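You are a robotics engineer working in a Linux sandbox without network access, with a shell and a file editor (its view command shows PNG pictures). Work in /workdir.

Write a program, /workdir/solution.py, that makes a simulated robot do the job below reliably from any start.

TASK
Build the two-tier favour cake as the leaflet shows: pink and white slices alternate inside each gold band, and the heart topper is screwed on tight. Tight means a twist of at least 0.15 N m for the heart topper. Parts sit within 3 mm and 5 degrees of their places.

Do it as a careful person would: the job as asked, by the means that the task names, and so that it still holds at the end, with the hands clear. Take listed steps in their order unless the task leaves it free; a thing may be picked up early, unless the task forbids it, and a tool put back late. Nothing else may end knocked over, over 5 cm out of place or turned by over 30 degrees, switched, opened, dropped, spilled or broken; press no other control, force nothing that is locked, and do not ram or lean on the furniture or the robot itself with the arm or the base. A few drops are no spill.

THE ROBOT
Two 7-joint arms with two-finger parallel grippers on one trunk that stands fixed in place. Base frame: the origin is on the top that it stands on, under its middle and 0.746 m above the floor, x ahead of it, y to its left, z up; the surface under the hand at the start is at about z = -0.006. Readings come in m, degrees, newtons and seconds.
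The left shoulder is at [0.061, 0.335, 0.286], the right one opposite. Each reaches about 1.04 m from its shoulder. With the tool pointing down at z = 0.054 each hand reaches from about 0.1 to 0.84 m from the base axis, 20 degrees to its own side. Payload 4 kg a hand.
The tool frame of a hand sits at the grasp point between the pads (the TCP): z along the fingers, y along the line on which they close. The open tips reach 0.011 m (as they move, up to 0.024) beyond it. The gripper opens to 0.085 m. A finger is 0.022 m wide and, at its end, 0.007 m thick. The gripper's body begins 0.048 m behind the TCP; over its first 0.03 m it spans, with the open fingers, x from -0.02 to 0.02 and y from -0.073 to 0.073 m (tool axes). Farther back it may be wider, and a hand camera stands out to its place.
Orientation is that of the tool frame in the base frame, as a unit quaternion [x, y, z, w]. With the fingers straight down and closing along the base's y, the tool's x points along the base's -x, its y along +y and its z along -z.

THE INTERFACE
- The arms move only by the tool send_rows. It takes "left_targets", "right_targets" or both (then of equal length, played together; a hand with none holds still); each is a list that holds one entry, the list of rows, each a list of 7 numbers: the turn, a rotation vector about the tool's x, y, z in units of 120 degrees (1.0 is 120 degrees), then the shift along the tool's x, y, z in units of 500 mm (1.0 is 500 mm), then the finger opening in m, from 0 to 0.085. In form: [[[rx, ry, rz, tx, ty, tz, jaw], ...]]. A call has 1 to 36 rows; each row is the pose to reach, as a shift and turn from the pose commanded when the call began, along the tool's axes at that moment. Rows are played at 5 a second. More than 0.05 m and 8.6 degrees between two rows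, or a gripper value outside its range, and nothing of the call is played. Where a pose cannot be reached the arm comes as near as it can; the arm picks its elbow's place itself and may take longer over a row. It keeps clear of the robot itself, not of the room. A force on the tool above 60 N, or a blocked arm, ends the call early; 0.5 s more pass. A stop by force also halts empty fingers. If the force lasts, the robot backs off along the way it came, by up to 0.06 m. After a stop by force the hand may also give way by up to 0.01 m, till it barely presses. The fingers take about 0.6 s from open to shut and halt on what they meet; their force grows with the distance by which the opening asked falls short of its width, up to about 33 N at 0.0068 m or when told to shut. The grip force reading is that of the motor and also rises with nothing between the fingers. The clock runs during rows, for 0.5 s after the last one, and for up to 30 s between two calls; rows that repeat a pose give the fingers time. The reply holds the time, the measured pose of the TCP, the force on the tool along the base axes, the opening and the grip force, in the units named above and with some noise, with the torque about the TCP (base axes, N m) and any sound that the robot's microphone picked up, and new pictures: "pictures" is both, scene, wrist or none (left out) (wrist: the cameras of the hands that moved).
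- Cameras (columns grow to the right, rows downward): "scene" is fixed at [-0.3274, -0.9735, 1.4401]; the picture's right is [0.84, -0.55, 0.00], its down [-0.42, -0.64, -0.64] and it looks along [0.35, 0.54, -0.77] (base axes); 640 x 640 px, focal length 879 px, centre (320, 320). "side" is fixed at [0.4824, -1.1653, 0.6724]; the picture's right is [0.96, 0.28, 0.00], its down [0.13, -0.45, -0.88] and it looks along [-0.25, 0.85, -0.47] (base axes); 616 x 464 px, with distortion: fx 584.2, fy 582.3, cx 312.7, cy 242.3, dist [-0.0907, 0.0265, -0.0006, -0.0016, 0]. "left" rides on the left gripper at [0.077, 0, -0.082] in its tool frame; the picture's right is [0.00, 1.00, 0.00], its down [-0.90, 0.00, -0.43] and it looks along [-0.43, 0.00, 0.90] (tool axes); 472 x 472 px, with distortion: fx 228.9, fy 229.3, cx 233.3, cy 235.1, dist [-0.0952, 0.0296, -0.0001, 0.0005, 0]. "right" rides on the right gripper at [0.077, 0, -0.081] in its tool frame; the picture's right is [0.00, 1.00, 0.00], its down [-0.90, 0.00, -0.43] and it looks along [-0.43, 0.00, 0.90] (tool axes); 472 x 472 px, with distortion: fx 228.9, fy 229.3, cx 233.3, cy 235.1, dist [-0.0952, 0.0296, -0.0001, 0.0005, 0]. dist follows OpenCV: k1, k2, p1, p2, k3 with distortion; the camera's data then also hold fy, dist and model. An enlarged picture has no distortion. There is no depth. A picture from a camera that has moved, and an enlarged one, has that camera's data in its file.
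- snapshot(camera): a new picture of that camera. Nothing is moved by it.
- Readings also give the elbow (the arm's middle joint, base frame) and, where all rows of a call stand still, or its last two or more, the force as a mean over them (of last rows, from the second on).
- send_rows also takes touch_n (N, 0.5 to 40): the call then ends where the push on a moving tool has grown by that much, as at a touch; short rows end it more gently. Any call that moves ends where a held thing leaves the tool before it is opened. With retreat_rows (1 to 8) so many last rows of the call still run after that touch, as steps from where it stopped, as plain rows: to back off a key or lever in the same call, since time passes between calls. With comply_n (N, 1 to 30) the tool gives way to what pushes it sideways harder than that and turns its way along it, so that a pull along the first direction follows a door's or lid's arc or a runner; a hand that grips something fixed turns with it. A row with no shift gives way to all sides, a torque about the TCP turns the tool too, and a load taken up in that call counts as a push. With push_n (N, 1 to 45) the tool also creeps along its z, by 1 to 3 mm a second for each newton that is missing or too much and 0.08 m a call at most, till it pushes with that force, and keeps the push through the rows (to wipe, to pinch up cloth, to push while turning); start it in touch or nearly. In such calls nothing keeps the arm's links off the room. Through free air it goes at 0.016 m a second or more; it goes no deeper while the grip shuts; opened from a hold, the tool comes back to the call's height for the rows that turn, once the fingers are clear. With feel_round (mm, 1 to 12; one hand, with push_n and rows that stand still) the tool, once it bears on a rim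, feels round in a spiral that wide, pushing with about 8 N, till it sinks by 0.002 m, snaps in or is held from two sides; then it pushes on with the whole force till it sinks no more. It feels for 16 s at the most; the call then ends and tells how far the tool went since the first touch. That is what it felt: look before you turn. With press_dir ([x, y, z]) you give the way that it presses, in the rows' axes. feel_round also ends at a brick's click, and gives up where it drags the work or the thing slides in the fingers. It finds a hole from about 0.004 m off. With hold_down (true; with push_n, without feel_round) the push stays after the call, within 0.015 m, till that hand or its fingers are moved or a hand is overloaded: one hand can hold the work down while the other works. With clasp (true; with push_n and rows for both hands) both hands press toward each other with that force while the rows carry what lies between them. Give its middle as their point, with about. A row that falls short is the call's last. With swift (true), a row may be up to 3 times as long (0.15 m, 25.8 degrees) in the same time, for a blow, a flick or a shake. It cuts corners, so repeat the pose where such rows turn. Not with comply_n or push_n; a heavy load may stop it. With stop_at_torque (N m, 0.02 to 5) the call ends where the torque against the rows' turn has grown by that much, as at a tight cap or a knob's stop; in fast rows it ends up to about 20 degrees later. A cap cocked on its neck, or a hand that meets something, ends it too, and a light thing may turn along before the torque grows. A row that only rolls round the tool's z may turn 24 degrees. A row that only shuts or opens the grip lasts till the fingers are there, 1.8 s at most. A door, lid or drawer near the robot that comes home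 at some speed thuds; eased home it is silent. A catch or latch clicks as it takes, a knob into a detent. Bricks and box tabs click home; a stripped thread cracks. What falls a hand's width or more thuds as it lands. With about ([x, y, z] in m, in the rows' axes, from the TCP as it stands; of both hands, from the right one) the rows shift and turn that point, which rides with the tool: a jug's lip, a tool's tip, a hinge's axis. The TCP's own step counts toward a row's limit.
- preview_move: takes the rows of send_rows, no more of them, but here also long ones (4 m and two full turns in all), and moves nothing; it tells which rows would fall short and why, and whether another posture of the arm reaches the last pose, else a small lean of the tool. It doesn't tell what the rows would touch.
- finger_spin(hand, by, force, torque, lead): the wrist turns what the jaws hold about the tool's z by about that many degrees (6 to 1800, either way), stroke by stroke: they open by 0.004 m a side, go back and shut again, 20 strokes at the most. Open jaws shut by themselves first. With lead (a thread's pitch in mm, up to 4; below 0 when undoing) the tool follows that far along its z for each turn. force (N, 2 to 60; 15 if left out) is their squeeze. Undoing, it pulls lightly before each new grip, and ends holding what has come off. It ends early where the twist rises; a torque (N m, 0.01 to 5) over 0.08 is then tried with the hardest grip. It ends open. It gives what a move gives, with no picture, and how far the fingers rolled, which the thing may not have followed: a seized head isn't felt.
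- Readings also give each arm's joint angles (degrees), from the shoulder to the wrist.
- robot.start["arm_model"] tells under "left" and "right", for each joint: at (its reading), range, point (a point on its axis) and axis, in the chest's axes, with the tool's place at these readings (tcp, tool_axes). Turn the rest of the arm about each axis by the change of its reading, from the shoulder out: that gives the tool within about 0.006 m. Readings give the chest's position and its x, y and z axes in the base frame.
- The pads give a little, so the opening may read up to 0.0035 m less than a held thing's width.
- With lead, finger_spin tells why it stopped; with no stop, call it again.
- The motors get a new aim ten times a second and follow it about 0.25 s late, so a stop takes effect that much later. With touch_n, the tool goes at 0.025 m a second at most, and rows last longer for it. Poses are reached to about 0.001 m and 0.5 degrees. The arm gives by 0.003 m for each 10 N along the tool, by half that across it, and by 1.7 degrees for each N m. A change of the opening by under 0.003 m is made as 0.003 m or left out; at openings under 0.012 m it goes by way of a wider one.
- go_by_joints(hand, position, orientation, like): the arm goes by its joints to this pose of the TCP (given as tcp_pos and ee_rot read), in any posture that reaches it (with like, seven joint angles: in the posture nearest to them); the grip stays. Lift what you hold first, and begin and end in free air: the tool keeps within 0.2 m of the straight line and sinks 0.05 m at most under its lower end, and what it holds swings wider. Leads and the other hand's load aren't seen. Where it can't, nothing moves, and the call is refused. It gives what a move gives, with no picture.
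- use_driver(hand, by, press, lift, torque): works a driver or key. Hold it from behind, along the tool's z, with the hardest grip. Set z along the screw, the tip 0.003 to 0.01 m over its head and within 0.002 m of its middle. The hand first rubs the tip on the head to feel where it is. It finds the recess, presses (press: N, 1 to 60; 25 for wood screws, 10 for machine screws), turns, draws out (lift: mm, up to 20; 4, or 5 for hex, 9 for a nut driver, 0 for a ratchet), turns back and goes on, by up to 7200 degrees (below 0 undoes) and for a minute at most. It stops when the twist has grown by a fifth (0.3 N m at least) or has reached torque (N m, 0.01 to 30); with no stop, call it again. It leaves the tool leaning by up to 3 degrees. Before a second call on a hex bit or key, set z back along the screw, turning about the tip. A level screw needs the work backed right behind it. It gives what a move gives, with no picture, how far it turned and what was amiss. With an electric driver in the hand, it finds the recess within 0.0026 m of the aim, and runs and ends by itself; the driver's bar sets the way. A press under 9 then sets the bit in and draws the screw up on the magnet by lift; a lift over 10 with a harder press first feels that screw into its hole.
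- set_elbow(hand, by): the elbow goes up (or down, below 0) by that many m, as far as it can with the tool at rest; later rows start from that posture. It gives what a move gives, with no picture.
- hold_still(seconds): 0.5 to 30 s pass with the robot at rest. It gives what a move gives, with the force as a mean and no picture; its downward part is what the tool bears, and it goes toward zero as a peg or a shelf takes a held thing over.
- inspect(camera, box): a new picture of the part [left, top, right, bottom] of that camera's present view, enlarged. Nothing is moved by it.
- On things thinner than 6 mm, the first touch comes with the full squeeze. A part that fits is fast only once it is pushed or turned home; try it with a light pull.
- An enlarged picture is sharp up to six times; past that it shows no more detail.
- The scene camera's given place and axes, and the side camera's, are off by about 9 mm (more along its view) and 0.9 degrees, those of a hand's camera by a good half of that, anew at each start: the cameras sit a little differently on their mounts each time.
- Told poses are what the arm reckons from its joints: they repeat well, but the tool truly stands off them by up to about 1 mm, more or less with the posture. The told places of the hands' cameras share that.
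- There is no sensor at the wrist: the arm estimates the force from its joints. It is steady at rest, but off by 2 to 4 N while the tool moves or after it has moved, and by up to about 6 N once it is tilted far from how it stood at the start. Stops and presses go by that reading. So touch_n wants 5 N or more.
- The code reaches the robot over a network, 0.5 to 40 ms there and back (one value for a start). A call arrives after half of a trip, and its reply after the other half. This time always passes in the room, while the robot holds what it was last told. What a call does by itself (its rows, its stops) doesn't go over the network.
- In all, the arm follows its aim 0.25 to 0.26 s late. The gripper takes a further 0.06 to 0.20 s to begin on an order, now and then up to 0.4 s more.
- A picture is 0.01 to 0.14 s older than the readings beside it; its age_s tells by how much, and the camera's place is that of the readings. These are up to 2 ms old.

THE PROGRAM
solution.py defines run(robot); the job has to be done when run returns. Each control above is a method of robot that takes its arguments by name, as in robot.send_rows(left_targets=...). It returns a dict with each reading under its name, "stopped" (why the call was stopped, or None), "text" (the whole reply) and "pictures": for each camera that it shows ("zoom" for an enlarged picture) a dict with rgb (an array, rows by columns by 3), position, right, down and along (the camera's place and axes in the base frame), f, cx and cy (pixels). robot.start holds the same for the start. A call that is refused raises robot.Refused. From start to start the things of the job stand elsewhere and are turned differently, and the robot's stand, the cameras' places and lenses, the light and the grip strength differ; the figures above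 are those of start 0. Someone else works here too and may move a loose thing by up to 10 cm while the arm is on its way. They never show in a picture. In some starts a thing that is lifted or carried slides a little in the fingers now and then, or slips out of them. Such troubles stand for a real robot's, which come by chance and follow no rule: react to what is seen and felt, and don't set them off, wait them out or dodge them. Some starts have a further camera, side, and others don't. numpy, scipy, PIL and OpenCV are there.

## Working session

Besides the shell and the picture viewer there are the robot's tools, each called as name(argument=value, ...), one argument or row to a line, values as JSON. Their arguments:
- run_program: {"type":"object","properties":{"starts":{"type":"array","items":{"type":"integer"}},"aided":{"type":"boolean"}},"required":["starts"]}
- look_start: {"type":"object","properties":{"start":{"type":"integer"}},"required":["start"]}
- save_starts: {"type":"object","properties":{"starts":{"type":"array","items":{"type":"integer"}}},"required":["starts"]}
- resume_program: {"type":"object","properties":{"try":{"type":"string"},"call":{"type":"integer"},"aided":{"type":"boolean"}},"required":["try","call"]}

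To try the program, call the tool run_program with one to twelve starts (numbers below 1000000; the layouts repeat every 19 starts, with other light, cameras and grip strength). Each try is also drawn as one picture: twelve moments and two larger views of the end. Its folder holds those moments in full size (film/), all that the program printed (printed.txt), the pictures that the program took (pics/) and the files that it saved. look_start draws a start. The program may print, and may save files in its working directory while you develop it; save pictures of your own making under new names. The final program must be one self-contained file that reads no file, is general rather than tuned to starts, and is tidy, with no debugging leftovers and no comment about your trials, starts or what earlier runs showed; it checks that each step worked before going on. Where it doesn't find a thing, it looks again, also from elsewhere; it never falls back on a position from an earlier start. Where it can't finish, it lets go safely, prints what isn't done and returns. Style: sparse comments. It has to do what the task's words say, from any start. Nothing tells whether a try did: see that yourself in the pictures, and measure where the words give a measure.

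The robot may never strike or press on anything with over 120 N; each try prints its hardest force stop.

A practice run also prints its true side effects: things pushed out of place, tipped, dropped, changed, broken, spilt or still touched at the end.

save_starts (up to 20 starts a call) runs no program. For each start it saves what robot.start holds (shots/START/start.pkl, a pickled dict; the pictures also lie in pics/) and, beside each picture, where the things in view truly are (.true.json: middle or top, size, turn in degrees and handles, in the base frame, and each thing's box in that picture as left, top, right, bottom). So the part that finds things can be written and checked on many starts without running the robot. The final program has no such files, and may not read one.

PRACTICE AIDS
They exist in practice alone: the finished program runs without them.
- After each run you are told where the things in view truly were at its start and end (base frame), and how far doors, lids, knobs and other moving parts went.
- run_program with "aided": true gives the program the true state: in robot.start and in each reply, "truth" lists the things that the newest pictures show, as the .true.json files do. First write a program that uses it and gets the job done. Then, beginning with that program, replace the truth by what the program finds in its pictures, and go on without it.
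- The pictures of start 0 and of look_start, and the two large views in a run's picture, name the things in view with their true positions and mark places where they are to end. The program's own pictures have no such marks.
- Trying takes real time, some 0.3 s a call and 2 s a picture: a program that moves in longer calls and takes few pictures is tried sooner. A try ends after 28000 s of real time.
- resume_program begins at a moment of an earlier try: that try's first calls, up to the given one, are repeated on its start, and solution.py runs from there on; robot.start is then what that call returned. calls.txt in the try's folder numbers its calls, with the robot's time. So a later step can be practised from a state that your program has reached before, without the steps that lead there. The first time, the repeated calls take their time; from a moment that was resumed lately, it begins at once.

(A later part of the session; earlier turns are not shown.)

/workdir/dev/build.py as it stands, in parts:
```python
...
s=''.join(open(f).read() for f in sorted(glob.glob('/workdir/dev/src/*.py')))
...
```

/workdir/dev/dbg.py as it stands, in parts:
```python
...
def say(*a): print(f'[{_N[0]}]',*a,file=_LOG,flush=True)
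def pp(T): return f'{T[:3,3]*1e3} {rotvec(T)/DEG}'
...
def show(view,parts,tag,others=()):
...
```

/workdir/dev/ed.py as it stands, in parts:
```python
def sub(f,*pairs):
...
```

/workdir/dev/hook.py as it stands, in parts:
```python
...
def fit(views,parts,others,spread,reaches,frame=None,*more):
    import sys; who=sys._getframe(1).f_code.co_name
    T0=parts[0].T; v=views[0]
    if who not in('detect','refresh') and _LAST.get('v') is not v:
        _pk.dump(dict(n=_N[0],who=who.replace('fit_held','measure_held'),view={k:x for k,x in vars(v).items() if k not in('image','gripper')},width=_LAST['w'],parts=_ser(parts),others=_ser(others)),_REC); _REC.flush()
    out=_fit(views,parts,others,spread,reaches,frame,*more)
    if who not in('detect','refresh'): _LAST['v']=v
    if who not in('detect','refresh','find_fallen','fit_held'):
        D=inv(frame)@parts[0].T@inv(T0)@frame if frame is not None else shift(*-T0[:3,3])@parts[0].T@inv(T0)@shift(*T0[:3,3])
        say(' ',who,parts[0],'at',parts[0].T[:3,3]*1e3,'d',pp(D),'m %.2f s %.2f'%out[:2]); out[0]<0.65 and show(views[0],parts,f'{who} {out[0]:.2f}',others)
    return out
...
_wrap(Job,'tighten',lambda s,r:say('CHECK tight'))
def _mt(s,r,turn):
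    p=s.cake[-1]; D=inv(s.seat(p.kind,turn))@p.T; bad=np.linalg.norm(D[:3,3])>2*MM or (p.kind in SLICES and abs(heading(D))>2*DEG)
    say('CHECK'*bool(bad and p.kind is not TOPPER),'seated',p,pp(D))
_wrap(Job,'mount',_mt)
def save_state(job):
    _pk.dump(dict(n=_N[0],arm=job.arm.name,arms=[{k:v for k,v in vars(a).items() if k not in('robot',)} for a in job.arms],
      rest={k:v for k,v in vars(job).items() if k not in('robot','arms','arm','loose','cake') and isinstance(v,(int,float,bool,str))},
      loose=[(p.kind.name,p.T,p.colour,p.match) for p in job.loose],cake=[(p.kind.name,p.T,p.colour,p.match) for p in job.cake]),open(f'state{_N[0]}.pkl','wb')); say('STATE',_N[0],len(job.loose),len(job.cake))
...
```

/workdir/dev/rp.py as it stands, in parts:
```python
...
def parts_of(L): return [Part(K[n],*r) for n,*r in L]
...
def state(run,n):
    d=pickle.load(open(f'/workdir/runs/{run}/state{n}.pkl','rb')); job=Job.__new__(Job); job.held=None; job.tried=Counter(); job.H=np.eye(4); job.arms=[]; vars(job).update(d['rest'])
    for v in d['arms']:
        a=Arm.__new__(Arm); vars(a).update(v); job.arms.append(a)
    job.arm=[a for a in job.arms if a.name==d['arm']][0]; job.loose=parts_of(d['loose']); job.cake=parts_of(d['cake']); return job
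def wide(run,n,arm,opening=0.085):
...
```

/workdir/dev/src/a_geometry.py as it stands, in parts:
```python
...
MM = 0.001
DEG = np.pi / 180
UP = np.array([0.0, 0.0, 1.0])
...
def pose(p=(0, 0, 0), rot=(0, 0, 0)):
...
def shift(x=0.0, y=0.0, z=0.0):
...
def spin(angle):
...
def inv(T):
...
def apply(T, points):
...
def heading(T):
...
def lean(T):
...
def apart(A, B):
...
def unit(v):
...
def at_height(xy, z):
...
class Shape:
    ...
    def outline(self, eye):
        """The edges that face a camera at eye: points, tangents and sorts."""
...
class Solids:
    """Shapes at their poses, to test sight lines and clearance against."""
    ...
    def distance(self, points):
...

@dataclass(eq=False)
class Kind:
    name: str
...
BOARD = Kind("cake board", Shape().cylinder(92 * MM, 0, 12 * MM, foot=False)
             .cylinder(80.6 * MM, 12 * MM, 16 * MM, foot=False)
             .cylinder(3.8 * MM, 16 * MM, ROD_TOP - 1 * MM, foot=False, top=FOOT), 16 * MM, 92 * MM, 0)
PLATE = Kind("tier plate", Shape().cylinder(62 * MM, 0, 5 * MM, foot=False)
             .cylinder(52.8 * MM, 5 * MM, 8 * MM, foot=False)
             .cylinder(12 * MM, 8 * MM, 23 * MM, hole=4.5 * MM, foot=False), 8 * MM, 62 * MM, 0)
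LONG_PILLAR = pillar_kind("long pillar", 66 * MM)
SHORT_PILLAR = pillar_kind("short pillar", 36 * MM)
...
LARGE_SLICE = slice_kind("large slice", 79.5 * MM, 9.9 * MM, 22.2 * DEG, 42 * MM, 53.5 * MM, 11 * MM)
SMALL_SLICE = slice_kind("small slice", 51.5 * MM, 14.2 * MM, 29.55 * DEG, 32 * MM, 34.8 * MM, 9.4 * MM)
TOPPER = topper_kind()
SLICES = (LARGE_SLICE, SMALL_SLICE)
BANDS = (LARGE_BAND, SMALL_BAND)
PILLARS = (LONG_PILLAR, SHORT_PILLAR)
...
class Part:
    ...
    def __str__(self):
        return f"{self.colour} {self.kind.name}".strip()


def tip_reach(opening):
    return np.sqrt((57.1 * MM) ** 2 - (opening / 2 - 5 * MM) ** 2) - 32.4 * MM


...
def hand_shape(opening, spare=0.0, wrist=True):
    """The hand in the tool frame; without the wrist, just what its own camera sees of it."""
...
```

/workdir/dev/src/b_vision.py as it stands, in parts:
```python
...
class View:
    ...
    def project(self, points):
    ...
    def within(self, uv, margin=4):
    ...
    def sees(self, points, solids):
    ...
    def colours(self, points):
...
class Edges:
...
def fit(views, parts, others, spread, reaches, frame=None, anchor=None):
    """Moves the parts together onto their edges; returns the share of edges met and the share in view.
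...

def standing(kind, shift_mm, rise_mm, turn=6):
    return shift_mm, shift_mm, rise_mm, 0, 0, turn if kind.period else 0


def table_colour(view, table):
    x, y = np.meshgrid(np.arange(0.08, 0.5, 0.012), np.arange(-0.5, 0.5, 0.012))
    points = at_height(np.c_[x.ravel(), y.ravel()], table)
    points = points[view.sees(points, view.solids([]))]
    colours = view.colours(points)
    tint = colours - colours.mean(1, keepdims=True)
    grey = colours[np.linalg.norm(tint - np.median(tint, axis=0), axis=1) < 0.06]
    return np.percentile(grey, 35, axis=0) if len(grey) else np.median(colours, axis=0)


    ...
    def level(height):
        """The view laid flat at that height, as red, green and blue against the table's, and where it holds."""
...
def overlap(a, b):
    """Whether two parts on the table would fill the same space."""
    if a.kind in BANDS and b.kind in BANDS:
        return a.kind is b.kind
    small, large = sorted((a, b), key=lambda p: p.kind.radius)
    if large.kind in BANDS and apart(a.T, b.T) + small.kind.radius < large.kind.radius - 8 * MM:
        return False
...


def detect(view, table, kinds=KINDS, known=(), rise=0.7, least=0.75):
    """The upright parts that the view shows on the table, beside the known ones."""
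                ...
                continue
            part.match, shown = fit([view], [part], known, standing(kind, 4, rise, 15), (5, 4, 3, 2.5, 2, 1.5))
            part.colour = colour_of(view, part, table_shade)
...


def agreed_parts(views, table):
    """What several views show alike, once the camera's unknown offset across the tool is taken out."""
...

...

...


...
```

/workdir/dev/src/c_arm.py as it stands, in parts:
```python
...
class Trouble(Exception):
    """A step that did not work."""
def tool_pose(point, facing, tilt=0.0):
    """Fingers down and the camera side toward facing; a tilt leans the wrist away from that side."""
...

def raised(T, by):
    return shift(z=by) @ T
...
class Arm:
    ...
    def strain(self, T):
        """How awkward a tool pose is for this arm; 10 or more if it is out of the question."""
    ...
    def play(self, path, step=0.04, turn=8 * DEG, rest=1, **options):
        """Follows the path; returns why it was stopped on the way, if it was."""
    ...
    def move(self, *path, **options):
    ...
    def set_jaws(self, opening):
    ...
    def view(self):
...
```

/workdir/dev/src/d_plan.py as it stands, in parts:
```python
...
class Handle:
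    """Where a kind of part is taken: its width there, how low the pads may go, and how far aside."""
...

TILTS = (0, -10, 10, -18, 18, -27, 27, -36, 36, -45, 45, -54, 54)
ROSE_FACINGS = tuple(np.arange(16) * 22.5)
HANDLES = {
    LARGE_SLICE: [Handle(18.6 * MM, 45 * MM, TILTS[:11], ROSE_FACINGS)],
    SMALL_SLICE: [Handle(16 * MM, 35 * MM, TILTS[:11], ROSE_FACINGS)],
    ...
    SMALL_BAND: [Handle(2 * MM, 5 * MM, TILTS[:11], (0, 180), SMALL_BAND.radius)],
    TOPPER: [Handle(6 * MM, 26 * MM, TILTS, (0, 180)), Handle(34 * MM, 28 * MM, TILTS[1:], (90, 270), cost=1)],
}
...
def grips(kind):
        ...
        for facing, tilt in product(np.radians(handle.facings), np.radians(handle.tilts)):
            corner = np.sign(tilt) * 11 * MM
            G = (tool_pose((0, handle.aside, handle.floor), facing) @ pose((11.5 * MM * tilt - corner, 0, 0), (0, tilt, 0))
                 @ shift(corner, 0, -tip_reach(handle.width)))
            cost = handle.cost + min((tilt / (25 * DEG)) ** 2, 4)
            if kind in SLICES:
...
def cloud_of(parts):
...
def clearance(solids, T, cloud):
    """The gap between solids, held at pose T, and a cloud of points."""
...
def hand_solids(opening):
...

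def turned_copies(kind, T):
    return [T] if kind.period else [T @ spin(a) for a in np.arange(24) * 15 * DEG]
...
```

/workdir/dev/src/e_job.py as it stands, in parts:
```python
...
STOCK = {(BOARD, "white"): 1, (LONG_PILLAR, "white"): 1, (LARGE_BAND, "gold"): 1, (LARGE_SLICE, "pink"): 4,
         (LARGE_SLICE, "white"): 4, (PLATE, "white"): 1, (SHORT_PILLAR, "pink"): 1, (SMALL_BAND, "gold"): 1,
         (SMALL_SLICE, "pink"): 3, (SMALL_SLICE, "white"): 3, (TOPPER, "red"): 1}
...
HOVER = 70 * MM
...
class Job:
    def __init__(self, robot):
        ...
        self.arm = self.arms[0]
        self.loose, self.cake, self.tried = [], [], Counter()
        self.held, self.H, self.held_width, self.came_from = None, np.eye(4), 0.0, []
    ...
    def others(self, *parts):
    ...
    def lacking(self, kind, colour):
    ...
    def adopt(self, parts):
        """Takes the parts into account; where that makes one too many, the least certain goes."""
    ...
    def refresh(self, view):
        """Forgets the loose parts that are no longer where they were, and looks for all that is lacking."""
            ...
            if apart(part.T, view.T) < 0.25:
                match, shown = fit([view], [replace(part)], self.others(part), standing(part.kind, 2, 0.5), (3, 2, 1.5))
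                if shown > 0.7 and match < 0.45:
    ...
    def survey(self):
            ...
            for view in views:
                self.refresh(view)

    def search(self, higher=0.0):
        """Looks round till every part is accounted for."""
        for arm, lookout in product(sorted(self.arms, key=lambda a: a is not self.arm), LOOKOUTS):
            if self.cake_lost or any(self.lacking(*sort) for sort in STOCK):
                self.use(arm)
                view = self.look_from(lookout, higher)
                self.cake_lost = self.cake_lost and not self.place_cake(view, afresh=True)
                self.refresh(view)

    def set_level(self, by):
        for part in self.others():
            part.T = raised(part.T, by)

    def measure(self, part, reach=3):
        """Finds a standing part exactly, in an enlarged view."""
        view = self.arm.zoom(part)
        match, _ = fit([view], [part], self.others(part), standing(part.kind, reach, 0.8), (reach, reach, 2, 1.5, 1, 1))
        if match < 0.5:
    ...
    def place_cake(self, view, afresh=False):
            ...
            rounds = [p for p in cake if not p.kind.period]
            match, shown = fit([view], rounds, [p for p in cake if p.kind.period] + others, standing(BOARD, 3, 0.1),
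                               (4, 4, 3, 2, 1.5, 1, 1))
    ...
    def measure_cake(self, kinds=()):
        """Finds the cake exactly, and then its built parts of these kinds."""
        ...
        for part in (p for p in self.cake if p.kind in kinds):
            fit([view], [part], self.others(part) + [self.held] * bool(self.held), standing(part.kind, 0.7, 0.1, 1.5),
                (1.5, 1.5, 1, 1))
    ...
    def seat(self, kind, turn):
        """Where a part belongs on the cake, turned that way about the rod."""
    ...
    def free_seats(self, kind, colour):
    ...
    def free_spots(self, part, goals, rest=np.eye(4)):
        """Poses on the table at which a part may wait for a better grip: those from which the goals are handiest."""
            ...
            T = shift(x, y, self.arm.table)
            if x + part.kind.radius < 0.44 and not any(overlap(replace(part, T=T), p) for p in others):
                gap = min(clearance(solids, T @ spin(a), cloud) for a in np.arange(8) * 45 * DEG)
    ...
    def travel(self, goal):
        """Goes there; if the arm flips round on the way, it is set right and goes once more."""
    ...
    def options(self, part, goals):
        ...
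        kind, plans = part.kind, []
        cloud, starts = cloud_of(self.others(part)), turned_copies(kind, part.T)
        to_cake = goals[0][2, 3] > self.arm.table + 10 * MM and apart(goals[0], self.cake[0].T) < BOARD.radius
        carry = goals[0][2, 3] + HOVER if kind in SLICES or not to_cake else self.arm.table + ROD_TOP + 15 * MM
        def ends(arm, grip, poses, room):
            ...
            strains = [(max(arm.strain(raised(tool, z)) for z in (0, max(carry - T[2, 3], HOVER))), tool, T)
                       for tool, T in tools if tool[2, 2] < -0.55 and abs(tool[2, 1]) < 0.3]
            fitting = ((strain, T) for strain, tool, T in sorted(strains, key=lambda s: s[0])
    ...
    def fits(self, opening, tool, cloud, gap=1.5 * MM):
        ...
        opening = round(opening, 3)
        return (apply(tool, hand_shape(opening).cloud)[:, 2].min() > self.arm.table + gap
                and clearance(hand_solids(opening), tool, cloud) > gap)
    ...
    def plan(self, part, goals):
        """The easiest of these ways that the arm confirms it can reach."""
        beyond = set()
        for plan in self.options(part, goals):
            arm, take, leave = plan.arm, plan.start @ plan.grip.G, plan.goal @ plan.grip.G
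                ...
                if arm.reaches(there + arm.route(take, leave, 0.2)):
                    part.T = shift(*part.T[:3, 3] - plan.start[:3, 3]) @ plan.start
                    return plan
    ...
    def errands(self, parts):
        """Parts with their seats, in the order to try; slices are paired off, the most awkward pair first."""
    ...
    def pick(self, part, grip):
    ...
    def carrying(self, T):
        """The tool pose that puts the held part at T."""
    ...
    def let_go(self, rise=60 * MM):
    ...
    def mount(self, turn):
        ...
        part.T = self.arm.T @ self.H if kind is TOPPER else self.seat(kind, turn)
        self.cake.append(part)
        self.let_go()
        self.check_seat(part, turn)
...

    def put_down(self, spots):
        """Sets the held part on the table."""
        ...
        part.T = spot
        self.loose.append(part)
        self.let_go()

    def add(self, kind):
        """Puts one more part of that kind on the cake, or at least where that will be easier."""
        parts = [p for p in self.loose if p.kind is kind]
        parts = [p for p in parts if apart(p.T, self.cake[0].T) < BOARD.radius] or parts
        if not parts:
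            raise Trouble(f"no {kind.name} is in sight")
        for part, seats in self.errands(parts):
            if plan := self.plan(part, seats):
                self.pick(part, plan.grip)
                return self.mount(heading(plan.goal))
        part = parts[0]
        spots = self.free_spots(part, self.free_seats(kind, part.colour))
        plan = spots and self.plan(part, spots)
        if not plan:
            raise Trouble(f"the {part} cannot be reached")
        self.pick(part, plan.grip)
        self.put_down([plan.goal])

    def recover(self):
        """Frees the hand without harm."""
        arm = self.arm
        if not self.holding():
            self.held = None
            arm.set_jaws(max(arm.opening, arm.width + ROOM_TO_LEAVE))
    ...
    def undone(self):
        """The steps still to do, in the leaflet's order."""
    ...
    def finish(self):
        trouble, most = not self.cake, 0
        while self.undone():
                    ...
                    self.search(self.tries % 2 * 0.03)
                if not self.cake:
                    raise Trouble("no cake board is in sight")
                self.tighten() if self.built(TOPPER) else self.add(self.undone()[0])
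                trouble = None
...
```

```bash
cd /workdir/dev; python - <<'E'
exec(open('ed.py').read())
sub('a_geometry.py',
("def tip_reach(opening):",'''def resting(kind, down):
    """The pose, about the origin, in which a part lies on the table with that direction of its own pointing down."""
    T = pose(rot=Rotation.align_vectors([-UP], [unit(np.array(down, float))])[0].as_rotvec())
    cloud = apply(T, kind.shape.cloud)
    return shift(*-cloud[:, :2].mean(0), -cloud[:, 2].min()) @ T


def ways_to_lie(kind):
    if kind in SLICES:
        return [resting(kind, down) for down in (*kind.shape.blocks[0][[0, 7], :3], (1, 0, 0))]
    if kind is TOPPER:
        return [resting(kind, (np.sin(roll * DEG), np.cos(roll * DEG), tip))
                for roll, tip in ((0, 0), (0, 0.3), (22, 0.1), (-22, 0.1), (45, 0), (-45, 0), (75, -0.1), (-75, -0.1))]
    return [resting(kind, (1, 0, 0))] if kind in PILLARS else []


def tip_reach(opening):'''),
('''        return f"{self.colour} {self.kind.name}".strip()
''','''        return f"{self.colour} {self.kind.name}".strip()

    def lies(self):
        return lean(self.T) > 10 * DEG
'''))
sub('b_vision.py',
(("def standing(","def table_colour"),'''def freedom(part, shift_mm, rise_mm, turn=6):
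    """How a fit may move a part that rests on something level."""
    if part.lies():
        return shift_mm, shift_mm, 1.5, 6, 6, turn
    return shift_mm, shift_mm, rise_mm, 0, 0, turn if part.kind.period else 0


'''),
("standing(kind, 4, rise, 15)","freedom(part, 4, rise, 15)"),
(('    """Whether two parts on the table',"def detect"),'''    """Whether two parts would fill the same space."""
    lower, upper = sorted((a, b), key=lambda p: p.T[2, 3])
    small, large = sorted((a, b), key=lambda p: p.kind.radius)
    if a.lies() or b.lies():
        return Solids([(large.kind.shape, large.T)]).distance(apply(small.T, small.kind.shape.cloud)).min() < -5 * MM
    if upper.T[2, 3] - lower.T[2, 3] > max(lower.kind.height - 5 * MM, 10 * MM):
        return False
    if small.kind in BANDS:
        return a.kind is b.kind or large.kind not in BANDS and 10 * MM < apart(a.T, b.T) < large.kind.radius
    if large.kind in BANDS and apart(a.T, b.T) + 0.6 * small.kind.radius < large.kind.radius:
        return False
    return apart(a.T, b.T) < large.kind.radius + 0.3 * small.kind.radius


'''),
("def agreed_parts",'''def tinted(colour, c):
    """How well colours, in log units against the table's, suit a part of that colour; 1 or more is well."""
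    red, green, blue = np.moveaxis(c, -1, 0)
    if colour == "white":
        return np.minimum(red, blue) / 0.08
    return np.minimum((red - green) / 0.2, (blue - green) / 0.03) if colour == "pink" else (red - blue) / 0.45


def detect_lying(view, table, kind, colour, known, area):
    """The best fit of a toppled part within that area, beside the known ones."""
    table_shade, solids, rests = table_colour(view, table), view.solids(known), ways_to_lie(kind)
    log = np.log(view.image)
    gx, gy = np.gradient(log, axis=1), np.gradient(log, axis=0)
    slopes = np.array([np.linalg.norm(gx * np.cos(a) + gy * np.sin(a), axis=2) for a in np.arange(8) * np.pi / 8])
    edgy = np.clip((slopes - np.roll(slopes, 4, 0)) / 0.04, 0, 1) * (slopes > 0.88 * slopes.max(0))
    edgy = ndimage.gaussian_filter(ndimage.maximum_filter(edgy, (1, 3, 3)), (0, 0.8, 0.8))
    edgy -= 0.5 * edgy.mean(0)

    spots = at_height(np.mgrid[0:0.62:0.003, -0.7:0.7:0.003].reshape(2, -1).T, table + 15 * MM)
    spots = spots[view.within(view.project(spots), 10) & (np.linalg.norm(spots - view.eye, axis=1) < 1.6 * view.eye[2])]
    u, v = np.round(view.project(spots)).astype(int).T
    spots = spots[ndimage.maximum_filter(tinted(colour, log - table_shade), 5)[v, u] > 1]
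    spots = spots[np.array([cv2.pointPolygonTest(area, xy, True) > -0.12 for xy in spots[:, :2].tolist()], bool)]
    tiles, trials = spots[:, :2] // 0.045 @ (100, 1), []
    for tile in (spots[tiles == number] for number in np.unique(tiles)):
        tile, scored = tile[view.sees(tile, solids)], []
        for rest, turn in product(rests if len(tile) > 8 else (), np.arange(36) * 10 * DEG):
            T = shift(*tile[:, :2].mean(0), table) @ spin(turn) @ rest
            points, tangents, _ = kind.shape.outline(apply(inv(T), view.eye))
            uv = view.project(apply(T, points))
            du, dv = (view.project(apply(T, points + 1e-4 * tangents)) - uv).T
            facing = np.round(np.arctan2(-du, dv) * 8 / np.pi).astype(int) % 8
            moves = view.project(tile) - view.project(tile.mean(0)[None])
            u, v = np.moveaxis(np.clip(np.round(uv + moves[:, None]), 0, view.size - 1).astype(int), -1, 0)
            scores = edgy[facing, v, u].mean(1)
            scored.append((scores.max(), shift(*tile[scores.argmax()] - tile.mean(0)) @ T))
        trials += sorted(scored, key=lambda s: -s[0])[:6]
    found = []
    for _, T in sorted(trials, key=lambda s: -s[0])[:24]:
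        part = Part(kind, T, colour)
        part.match, shown = fit([view], [part], known, freedom(part, 4, 1, 15), (5, 4, 3, 2.5, 2, 1.5))
        cloud = apply(part.T, kind.shape.cloud)
        suits = tinted(colour, view.colours((cloud + cloud.mean(0)) / 2) - table_shade) > 1
        if part.match > 0.72 and shown > 0.5 and suits.mean() > 0.4 and not any(overlap(part, p) for p in known):
            found.append(part)
    return sorted(found, key=lambda p: -p.match)[:1]


def agreed_parts'''))
sub('d_plan.py',
("-45, 45, -54, 54)","-45, 45, -54, 54, -72, 72, -90, 90)"),("TILTS[:11], ROSE","TILTS, ROSE"),
("(90, 270), cost=1)],","(90, 270), cost=1),\n             Handle(26 * MM, 2.5 * MM, TILTS[11:], (45, 67, 90, 112, 135, 225, 247, 270, 292, 315))],"),
(("            corner = np.sign","            cost = handle.cost"),'''            corner, inward = np.sign(tilt) * 11 * MM, 11.5 * MM * abs(tilt)
            if kind not in SLICES and 40 * DEG < abs(tilt):  # so that the tips clear the table when the part lies
                inward = min(inward, (20 - 22 * np.cos(tilt)) * MM)
            G = (tool_pose((0, handle.aside, handle.floor), facing) @ shift(x=np.sign(tilt) * inward - corner)
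                 @ pose(rot=(0, tilt, 0)) @ shift(corner, 0, -tip_reach(handle.width)))
'''),
(("def turned_copies","@dataclass\nclass Plan"),'''def alike_poses(part):
    """The poses that put a part in the very same space."""
    poses = [part.T]
    if part.kind in PILLARS and part.lies():
        poses.append(part.T @ pose((0, 0, part.kind.height), (np.pi, 0, 0)))
    return poses if part.kind.period else [T @ spin(a) for T in poses for a in np.arange(24) * 15 * DEG]


'''))
sub('e_job.py',
("turned_copies(kind, part.T)","alike_poses(part)"),("standing(part.kind, 2, 0.5)","freedom(part, 2, 0.5)"),
("def measure(self, part, reach=3):","def measure(self, part, reach=3, rise=0.8):"),("standing(part.kind, reach, 0.8)","freedom(part, reach, rise)"),
("Finds a standing part exactly","Finds a resting part exactly"),
("standing(BOARD, 3, 0.1)","freedom(board, 3, 0.1)"),("standing(part.kind, 0.7","freedom(part, 0.7"),
(" for tool, T in tools if tool[2, 2] < -0.55 and abs(tool[2, 1]) < 0.3]"," for tool, T in tools if from_above(tool)]"),
("        return (apply(tool, hand_shape(opening)","        return (from_above(tool) and apply(tool, hand_shape(opening)"),
("        beyond = set()\n","        beyond, table = set(), self.arm.table\n"),
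("part.T = shift(*part.T[:3, 3] - plan.start[:3, 3]) @ plan.start","part.T, plan.goal = (raised(T, arm.table - table) for T in (plan.start, plan.goal))"),
("        self.loose, self.cake, self.tried = [], [], Counter()","        self.loose, self.cake, self.area, self.tried = [], [], None, Counter()"),
("""                self.refresh(view)

    def search""","""                self.refresh(view)
        self.search(0.03)
        if not self.cake:
            raise Trouble("no cake board is in sight")
        self.area = cv2.convexHull(cloud_of(self.others())[:, :2].astype(np.float32))

    def search"""),
("""                self.refresh(view)

    def set_level""","""                self.refresh(view)
                if self.area is not None:
                    self.find_strays(view)

    def find_strays(self, view):
        \"\"\"Looks for lacking parts on the cake, and for toppled ones on the table.\"\"\"
        for kind, colour in STOCK:
            if self.lacking(kind, colour) and kind is self.undone()[0]:
                found = detect(view, self.seat(kind, 0)[2, 3] + 4 * MM * (kind is TOPPER), [kind], self.others())
                self.adopt([p for p in found if self.on_cake(p.T)])
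            if self.lacking(kind, colour) and ways_to_lie(kind):
                self.adopt(detect_lying(view, self.arm.table, kind, colour, self.others(), self.area))

    def on_cake(self, T):
        return apart(T, self.cake[0].T) < BOARD.radius - 10 * MM

    def set_level"""),
("goals[0][2, 3] > self.arm.table + 10 * MM and apart(goals[0], self.cake[0].T) < BOARD.radius","self.on_cake(goals[0])"),
("            if x + part.kind.radius < 0.44 and not any(overlap(replace(part, T=T), p) for p in others):","""            room = cv2.pointPolygonTest(self.area, (x, y), True) - part.kind.radius - 10 * MM
            if room > 0 and not any(overlap(replace(part, T=T), p) for p in others):"""),
(("        self.cake.append(part)\n        self.let_go()","    def put_down"),'''        self.loose.append(part)
        self.let_go()
        self.measure(part, rise=0.1 if kind in SLICES else 0.8)
        if kind in BANDS:
            self.measure_cake([BOARD, PLATE])
        self.accept(part)

    def accept(self, part):
        """Counts a part on the cake as built if it sits in its place; else it stays loose, and so is set anew."""
        kind = part.kind
        off = inv(min(self.free_seats(kind, part.colour), key=lambda T: apart(T, part.T))) @ part.T
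        aside, above = np.linalg.norm(off[:2, 3]) / MM, off[2, 3] / MM
        if kind in BANDS:
            miss = max(min(aside / 1.2, above / 1.3), aside / 2.5)
        elif kind in SLICES:
            miss = max(aside / 2.3, abs(heading(off)) / (3.5 * DEG))
        else:
            miss = max(aside / 3, above / (9 if kind is TOPPER else 4))
        if miss > 1 and (self.tries < 4 or miss > 2 or kind is TOPPER):
            return False
        self.flaws += [f"the {part} sits {aside:.1f} mm off its place"] * bool(miss > 1.3)
        self.loose.remove(part)
        self.cake.append(part)
        return True

'''),
("[p for p in parts if apart(p.T, self.cake[0].T) < BOARD.radius] or parts","[p for p in parts if self.on_cake(p.T)] or [p for p in parts if not p.lies()] or parts"),
("        for part, seats in self.errands(parts):\n            if plan","        if self.on_cake(parts[0].T) and self.accept(parts[0]):\n            return\n        for part, seats in self.errands(parts) if not parts[0].lies() else ():\n            if plan"),
("        plan = spots and self.plan(part, spots)\n","""        plan = spots and self.plan(part, spots)
        if spots and not plan and part.lies():
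            spots = self.free_spots(part, spots[:8], resting(kind, -part.T[2, :3]))
            plan = spots and self.plan(part, spots)
"""),
("trouble, most = not self.cake, 0","trouble, most = None, 0"),
("""                if not self.cake:
                    raise Trouble("no cake board is in sight")
                self.tighten""","                self.tighten"),
)
sub('c_arm.py',("def raised(T, by):",'''def from_above(tool):
    return tool[2, 2] < -0.52 and abs(tool[2, 1]) < 0.3


def raised(T, by):'''))
sub('hook.py',(("def _mt(s","def save_state"),'''_acc=Job.accept
def _acc2(s,p):
    D=inv(min(s.free_seats(p.kind,p.colour),key=lambda T:apart(T,p.T)))@p.T; r=_acc(s,p); say('CHECK'*(not r),'seated',p,pp(D)); return r
Job.accept=_acc2
_dl=detect_lying
def detect_lying(view,*a):
    r=_dl(view,*a)
    for p in r: say('CHECK lying',p,pp(p.T),'%.2f'%p.match); show(view,[p],'lying')
    return r
'''),("'find_fallen'","'detect_lying'"),("if who not in('detect','refresh') and","if who not in('detect','refresh','detect_lying') and"),("    if who not in('detect','refresh'): _LAST","    if who not in('detect','refresh','detect_lying'): _LAST"),
("isinstance(v,(int,float,bool,str))","(k=='area' or isinstance(v,(int,float,bool,str)))"),("out[0]<0.65 and show","(out[0]<0.65 or parts[0].lies()) and show"))
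sub('rp.py',("job.cake=parts_of(d['cake']); return job","job.cake=parts_of(d['cake']); job.area=d['rest'].get('area',cv2.convexHull(cloud_of(job.others())[:, :2].astype(np.float32))); return job"))
E
cat > x.py <<'E'
def _run(robot):
    """topple some parts, then stand them up again"""
    job=Job(robot); job.survey(); rng=np.random.default_rng(int(abs(job.cake[0].T[0,3])*1e5))
    for kind in (LONG_PILLAR,TOPPER,LARGE_SLICE,SMALL_SLICE,SHORT_PILLAR):
      try:
        part=rng.choice([p for p in job.loose if p.kind is kind]); col=part.colour; seats=job.free_seats(kind,col); job.tried=Counter()
        spots=job.free_spots(part,seats); plan=job.plan(part,spots); job.pick(part,plan.grip); arm=job.arm; cloud=cloud_of(job.others())
        C=[]
        for S in spots[:12]:
          for a in rng.random(12)*2*np.pi:
            T=S@resting(kind,(np.cos(a),np.sin(a),-0.4 if kind in SLICES else -0.6)); T=raised(T,12*MM); tool=job.carrying(T)
            if tool[2,2]<-0.45 and apply(tool,hand_shape(0.05).cloud)[:,2].min()>arm.table+0.004 and clearance(hand_solids(0.05),tool,cloud)>0.003: C.append((arm.strain(tool)+rng.random(),tool))
        if not C: say('CHECK cannot topple',part); job.put_down(spots); continue
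        tool=min(C,key=lambda c:c[0])[1]; job.travel(raised(tool,HOVER)); arm.move(tool,step=0.01); job.held=None; arm.set_jaws(0.05); arm.play([raised(arm.aim,0.08)],step=0.01); say('CHECK toppled',part,(tool@job.H)[:3,3]*1e3); save_state(job)
      except Trouble: pass
      for k in range(4):
        try:
            job.recover(); job.search(); L=[p for p in job.loose if p.lies() and p.kind is kind]
            if not L: say('CHECK lacking',job.lacking(kind,col)); break
            keep=job.loose; _e=job.errands
            part=L[0]; spots=job.free_spots(part,seats); plan=job.plan(part,spots)
            if not plan: plan=job.plan(part,job.free_spots(part,spots[:8],resting(kind,-part.T[2,:3])))
            if not plan: break
            job.pick(part,plan.grip); job.put_down([plan.goal]); job.measure(part); say('CHECK stood',part,part.lies())
        except Trouble: pass
      STOCK[kind,col]-=job.lacking(kind,col)
E
export OMP_NUM_THREADS=1; python build.py dbg.py hook.py x.py; timeout 550 python tp.py 024 4 8 13 14 16
```

```text
1727 lines
start13 6 RELAYht[ 36. -36.]34:r-27=2.2
start14 8 ls:l-36=2.6 ss:r-10=3.6 ss:r-36=2.8 RELAYht[ 36. -42.]6:r-27=1.2
start16 5 ht:l0=5.6
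start4 9 ls:l-36=3.8 ss:r-54=6.1 RELAYht[ 40. -44.]6:r-18=0.5 ht:r0=4.2
start8 7 ls:l-36=2.6 sp:r45=4.2 ss:l-10=4.2 RELAYht[ 36. -22.]34:r-36=3.3
```

run_program(
  starts=[1,3,9],
)

```text
start 1: the program ran to its end; ended at 445 s after 214 calls; force stops 0; side effects: none; picture: runs/025_start1/film.png
truly, at the start (base frame, m): cake board middle [0.291, -0.052, 0.071], turned -80.0 degrees; long white pillar middle [0.528, -0.391, 0.027], turned -106.0 degrees; large gold band middle [0.457, -0.244, 0.004], turned -79.0 degrees; silver tier plate middle [0.436, 0.099, 0.006], turned -79.0 degrees; short pink pillar middle [0.287, -0.434, 0.012], turned -54.0 degrees; small gold band middle [0.472, -0.265, 0.003], turned -78.0 degrees; large pink cake slice middle [0.13, 0.077, 0.023], turned -57.0 degrees; large white cake slice middle [0.166, 0.287, 0.023], turned -76.0 degrees; large pink cake slice middle [0.15, 0.187, 0.023], turned -83.0 degrees; large white cake slice middle [0.308, 0.112, 0.023], turned -84.0 degrees; large pink cake slice middle [0.265, 0.306, 0.023], turned -81.0 degrees; large white cake slice middle [0.285, 0.217, 0.023], turned -89.0 degrees; large pink cake slice middle [0.387, 0.21, 0.023], turned -78.0 degrees; large white cake slice middle [0.366, 0.309, 0.023], turned -67.0 degrees; small pink cake slice middle [0.121, -0.18, 0.018], turned -106.0 degrees; small white cake slice middle [0.261, -0.221, 0.018], turned -85.0 degrees
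truly, at the end (base frame, m): cake board middle [0.291, -0.052, 0.071], turned -80.0 degrees; long white pillar middle [0.398, -0.401, 0.027], turned 112.0 degrees; large gold band middle [0.457, -0.244, 0.004], turned -79.0 degrees; silver tier plate middle [0.436, 0.099, 0.006], turned -79.0 degrees; short pink pillar middle [0.287, -0.434, 0.012], turned -54.0 degrees; small gold band middle [0.472, -0.265, 0.003], turned -78.0 degrees; large pink cake slice middle [0.13, 0.078, 0.023], turned -57.0 degrees; large white cake slice middle [0.166, 0.287, 0.023], turned -76.0 degrees; large pink cake slice middle [0.139, -0.089, 0.012], turned 83.0 degrees; large white cake slice middle [0.308, 0.112, 0.023], turned -84.0 degrees; large pink cake slice middle [0.265, 0.306, 0.023], turned -81.0 degrees; large white cake slice middle [0.285, 0.217, 0.023], turned -89.0 degrees; large pink cake slice middle [0.387, 0.21, 0.023], turned -78.0 degrees; large white cake slice middle [0.366, 0.309, 0.023], turned -67.0 degrees; small pink cake slice middle [0.121, -0.18, 0.018], turned -106.0 degrees; small white cake slice middle [0.261, -0.221, 0.018], turned -85.0 degrees
  return _methods._mean(a, axis=axis, dtype=dtype,
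  ret = ret.dtype.type(ret / rcount)
CRASH TypeError('cannot unpack non-iterable numpy.float64 object')

start 3: the program ran to its end; ended at 414 s after 203 calls; force stops 0; side effects: none; picture: runs/025_start3/film.png
truly, at the start (base frame, m): cake board middle [0.279, 0.075, 0.068], turned -100.0 degrees; long white pillar middle [0.335, -0.258, 0.024], turned -107.0 degrees; large gold band middle [0.389, -0.15, 0.001], turned -98.0 degrees; silver tier plate middle [0.468, 0.167, 0.002], turned -98.0 degrees; short pink pillar middle [0.137, -0.254, 0.009], turned -127.0 degrees; small gold band middle [0.382, -0.165, 0.0], turned -106.0 degrees; large pink cake slice middle [0.127, 0.204, 0.02], turned -101.0 degrees; large white cake slice middle [0.269, 0.423, 0.02], turned -68.0 degrees; large pink cake slice middle [0.202, 0.32, 0.02], turned -132.0 degrees; large white cake slice middle [0.319, 0.219, 0.02], turned -86.0 degrees; large pink cake slice middle [0.377, 0.417, 0.02], turned -92.0 degrees; large white cake slice middle [0.335, 0.314, 0.02], turned -74.0 degrees; large pink cake slice middle [0.45, 0.296, 0.02], turned -84.0 degrees; large white cake slice middle [0.495, 0.376, 0.02], turned -94.0 degrees; small pink cake slice middle [0.077, -0.102, 0.015], turned -102.0 degrees; small white cake slice middle [0.092, 0.028, 0.015], turned -104.0 degrees
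truly, at the end (base frame, m): cake board middle [0.279, 0.075, 0.068], turned -100.0 degrees; long white pillar middle [0.3, -0.28, 0.024], turned -68.0 degrees; large gold band middle [0.389, -0.15, 0.001], turned -98.0 degrees; silver tier plate middle [0.468, 0.167, 0.002], turned -98.0 degrees; short pink pillar middle [0.137, -0.254, 0.009], turned -127.0 degrees; small gold band middle [0.378, -0.158, 0.0], turned -107.0 degrees; large pink cake slice middle [0.149, -0.005, 0.02], turned 95.0 degrees; large white cake slice middle [0.269, 0.423, 0.02], turned -68.0 degrees; large pink cake slice middle [0.202, 0.32, 0.02], turned -132.0 degrees; large white cake slice middle [0.319, 0.219, 0.02], turned -86.0 degrees; large pink cake slice middle [0.377, 0.417, 0.02], turned -92.0 degrees; large white cake slice middle [0.335, 0.314, 0.02], turned -74.0 degrees; large pink cake slice middle [0.45, 0.296, 0.02], turned -84.0 degrees; large white cake slice middle [0.495, 0.376, 0.02], turned -94.0 degrees; small pink cake slice middle [0.077, -0.102, 0.015], turned -102.0 degrees; small white cake slice middle [0.092, 0.028, 0.015], turned -104.0 degrees
  return _methods._mean(a, axis=axis, dtype=dtype,
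  ret = ret.dtype.type(ret / rcount)
CRASH TypeError('cannot unpack non-iterable numpy.float64 object')

start 9: the program ran to its end; ended at 400 s after 182 calls; force stops 0; side effects: pack greyboard is still touched; picture: runs/025_start9/film.png
truly, at the start (base frame, m): cake board middle [0.26, 0.06, 0.073], turned -95.0 degrees; long white pillar middle [0.357, -0.286, 0.03], turned -109.0 degrees; large gold band middle [0.396, -0.157, 0.007], turned -94.0 degrees; silver tier plate middle [0.439, 0.062, 0.008], turned -94.0 degrees; short pink pillar middle [0.298, -0.341, 0.015], turned -98.0 degrees; small gold band middle [0.383, -0.173, 0.006], turned -101.0 degrees; large pink cake slice middle [0.112, 0.168, 0.026], turned -76.0 degrees; large white cake slice middle [0.177, 0.436, 0.026], turned -69.0 degrees; large pink cake slice middle [0.221, 0.244, 0.026], turned -72.0 degrees; large white cake slice middle [0.426, 0.199, 0.026], turned -106.0 degrees; large pink cake slice middle [0.306, 0.426, 0.026], turned -86.0 degrees; large white cake slice middle [0.291, 0.338, 0.026], turned -88.0 degrees; large pink cake slice middle [0.426, 0.283, 0.026], turned -96.0 degrees; large white cake slice middle [0.395, 0.401, 0.026], turned -101.0 degrees; small pink cake slice middle [0.134, -0.126, 0.021], turned -99.0 degrees; small white cake slice middle [0.106, 0.025, 0.021], turned -67.0 degrees
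truly, at the end (base frame, m): cake board middle [0.26, 0.06, 0.073], turned -95.0 degrees; long white pillar middle [0.34, -0.28, 0.03], turned 157.0 degrees; large gold band middle [0.396, -0.157, 0.007], turned -94.0 degrees; silver tier plate middle [0.439, 0.062, 0.008], turned -94.0 degrees; short pink pillar middle [0.298, -0.341, 0.015], turned -98.0 degrees; small gold band middle [0.385, -0.175, 0.006], turned -100.0 degrees; large pink cake slice middle [0.112, 0.168, 0.026], turned -76.0 degrees; large white cake slice middle [0.177, 0.436, 0.026], turned -69.0 degrees; large pink cake slice middle [0.221, 0.244, 0.026], turned -72.0 degrees; large white cake slice middle [0.426, 0.199, 0.026], turned -106.0 degrees; large pink cake slice middle [0.306, 0.426, 0.026], turned -86.0 degrees; large white cake slice middle [0.291, 0.338, 0.026], turned -88.0 degrees; large pink cake slice middle [0.357, 0.259, 0.03], turned -56.0 degrees; large white cake slice middle [0.395, 0.401, 0.026], turned -101.0 degrees; small pink cake slice middle [0.134, -0.126, 0.021], turned -99.0 degrees; small white cake slice middle [0.106, 0.025, 0.021], turned -67.0 degrees
  return _methods._mean(a, axis=axis, dtype=dtype,
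  ret = ret.dtype.type(ret / rcount)
CRASH TypeError('cannot unpack non-iterable numpy.float64 object')
```

```bash
cd /workdir/dev; H=36 ./lg.sh 025 | cut -c1-110
```

```text
== 025_start1 [120] STATE 120 19 1 [214] real 466 cpu 107
[41] CHECK toppled white long pillar [ 407.9 -372.8 17.1]
[46] CHECK lying white long pillar [ 342.3 -423.3 6.4] [-48.3 82.8 46.3] 1.00
[46] NO PLAN white long pillar [ 342.3 -423.3]
[67] CHECK stood white long pillar True
[90] CHECK stood white long pillar False
[92] CHECK lacking 0
[98] TROUBLE the red heart topper is not where it was
[104] CHECK lacking 0
[120] CHECK toppled pink large slice [123.1 -25.1 34.2]
[129] CHECK lying pink large slice [122.4 -9.8 16.1] [-92.2 3.1 -37.8] 0.81
[129] NO PLAN pink large slice [122.4 -9.8]
[148] CHECK stood pink large slice True
[150] NO PLAN pink large slice [149.6 -31.3]
[169] CHECK stood pink large slice True
[171] NO PLAN pink large slice [149. -31.3]
[191] CHECK stood pink large slice True
[193] NO PLAN pink large slice [116. 21.6]
[214] CHECK stood pink large slice True
[214] CRASH Traceback (most recent call last):
== 025_start3 [192] STATE 192 19 1 [203] real 443 cpu 99
[42] CHECK toppled white long pillar [ 276.6 -264.1 14.3]
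[47] CHECK lying white long pillar [ 277.8 -288.5 2.5] [ 36.1 77.3 -40.7] 1.00
[66] CHECK stood white long pillar False
[68] CHECK lacking 0
[82] CHECK toppled red heart topper [ 397. -170.5 15.6]
[89] CHECK lying red heart topper [ 373.9 -155.1 9.3] [-101.8 -38.4 29.8] 0.76
[92] NO PLAN red heart topper [ 373.9 -155.1]
[111] CHECK stood red heart topper True
[113] NO PLAN red heart topper [ 379.5 -181.5]
[132] CHECK stood red heart topper True
[134] NO PLAN red heart topper [ 380.7 -181.9]
[154] CHECK stood red heart topper True
[156] NO PLAN red heart topper [ 380.9 -182.1]
[176] CHECK stood red heart topper True
[192] CHECK toppled pink large slice [131.1 -0.8 41.8]
[203] CHECK lacking 0
[203] CRASH Traceback (most recent call last):
== 025_start9 [131] STATE 131 19 1 [182] real 440 cpu 119
[44] CHECK toppled white long pillar [ 317.4 -262.9 19.5]
[49] CHECK lying white long pillar [ 365.4 -311.7 8.9] [-106.8 39.9 100.9] 0.98
[56] TROUBLE the right hand did not get there (stopped in row 8 (right hand): touch
[73] TROUBLE the right hand did not get there (stopped in row 8 (right hand): touch
[95] CHECK stood white long pillar False
[97] CHECK lacking 0
[112] CHECK toppled red heart topper [ 367.1 -164.8 20.6]
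[116] CHECK lying red heart topper [ 385.2 -177. 10.2] [ 10.2 87.1 -45.7] 0.78
[116] NO PLAN red heart topper [ 385.2 -177. ]
[116] NO PLAN red heart topper [ 385.2 -177. ]
[131] CHECK toppled pink large slice [290. 210.8 36. ]
[136] CHECK lying pink large slice [299.4 217.4 22.6] [ 19. 89. -24.9] 0.98
[136] NO PLAN pink large slice [299.4 217.4]
[155] CHECK stood pink large slice True
[164] TROUBLE the left hand did not get there (stopped in row 13 (left hand): touch
[173] TROUBLE the left hand did not get there (stopped in row 13 (left hand): touch
[182] TROUBLE the left hand did not get there (stopped in row 14 (left hand): touch
[182] CRASH Traceback (most recent call last):
```

```bash
cd /workdir/dev; ls; wc -l src/*.py; cat build.py; cat lg.sh; cat ed.py
```

```text
a.txt
b.txt
base.py
build.py
cal0.pkl
cal1.pkl
cal12.pkl
cal13.pkl
cal17.pkl
cal2.pkl
cal3.pkl
cal4.pkl
cal5.pkl
cal6.pkl
cal7.pkl
cal9.pkl
dbg.py
ed.py
eyes0.pkl
eyes1.pkl
g1.py
g2.py
g3.py
geo.py
hook.py
lg.sh
lib.py
mont.py
rp.py
scenes_a.png
scenes_b.png
src
src_024
t.py
t1.py
t2.py
t3.py
t4.py
t5.py
t6.py
t7.py
tb.py
tp.py
truth.py
v.png
v0.png
v1.png
v12.png
v13.png
v17.png
v2.png
v3.png
v4.png
v5.png
v6.png
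v7.png
v9.png
v_left.png
v_right.png
x.py
x1.py
x2.py
  309 src/a_geometry.py
  407 src/b_vision.py
  179 src/c_arm.py
   90 src/d_plan.py
  593 src/e_job.py
 1578 total
import glob,sys
s=''.join(open(f).read() for f in sorted(glob.glob('/workdir/dev/src/*.py')))
for t in sys.argv[1:]: s+='\n\n'+open('/workdir/dev/'+t).read()
compile(s,'solution.py','exec'); open('/workdir/solution.py','w').write(s); print(len(s.split('\n')),'lines')
#!/bin/bash
# lg.sh run [from to]: digest, or the log between two calls
if [ -n "$2" ]; then awk -F'[][]' -v a=$2 -v b=$3 '$2>=a&&$2<=b' /workdir/runs/$1/log.txt | grep -v STOP | sed 's/  */ /g; s/-0\. /0 /g; s/\. / /g' | cut -c1-${W:-130}; exit; fi
for d in /workdir/runs/$1*; do echo "== $(basename $d) $(grep STATE $d/log.txt | tail -1) $(tail -1 $d/log.txt)"; grep -E "TROUBLE|SLIDE|NO PLAN|TEXT|CRASH|lacking \[\(|CHECK" $d/log.txt | grep -v -E "can: row 1$|small band.*SLIDE" | sed 's/  */ /g; s/the force on the tool changed.*/touch/; s/; the commanded.*//' | cut -c1-130 | head -${H:-12}; done
def sub(f,*pairs):
    f='/workdir/dev/'+(f if f in('hook.py','dbg.py','rp.py','x.py') else 'src/'+f); s=open(f).read()
    for a,b in pairs:
        if isinstance(a,tuple): i=s.index(a[0]); j=s.index(a[1],i) if a[1] else len(s); s=s[:i]+b+s[j:]
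        else: assert a in s,a; s=s.replace(a,b)
    open(f,'w').write(s)
```

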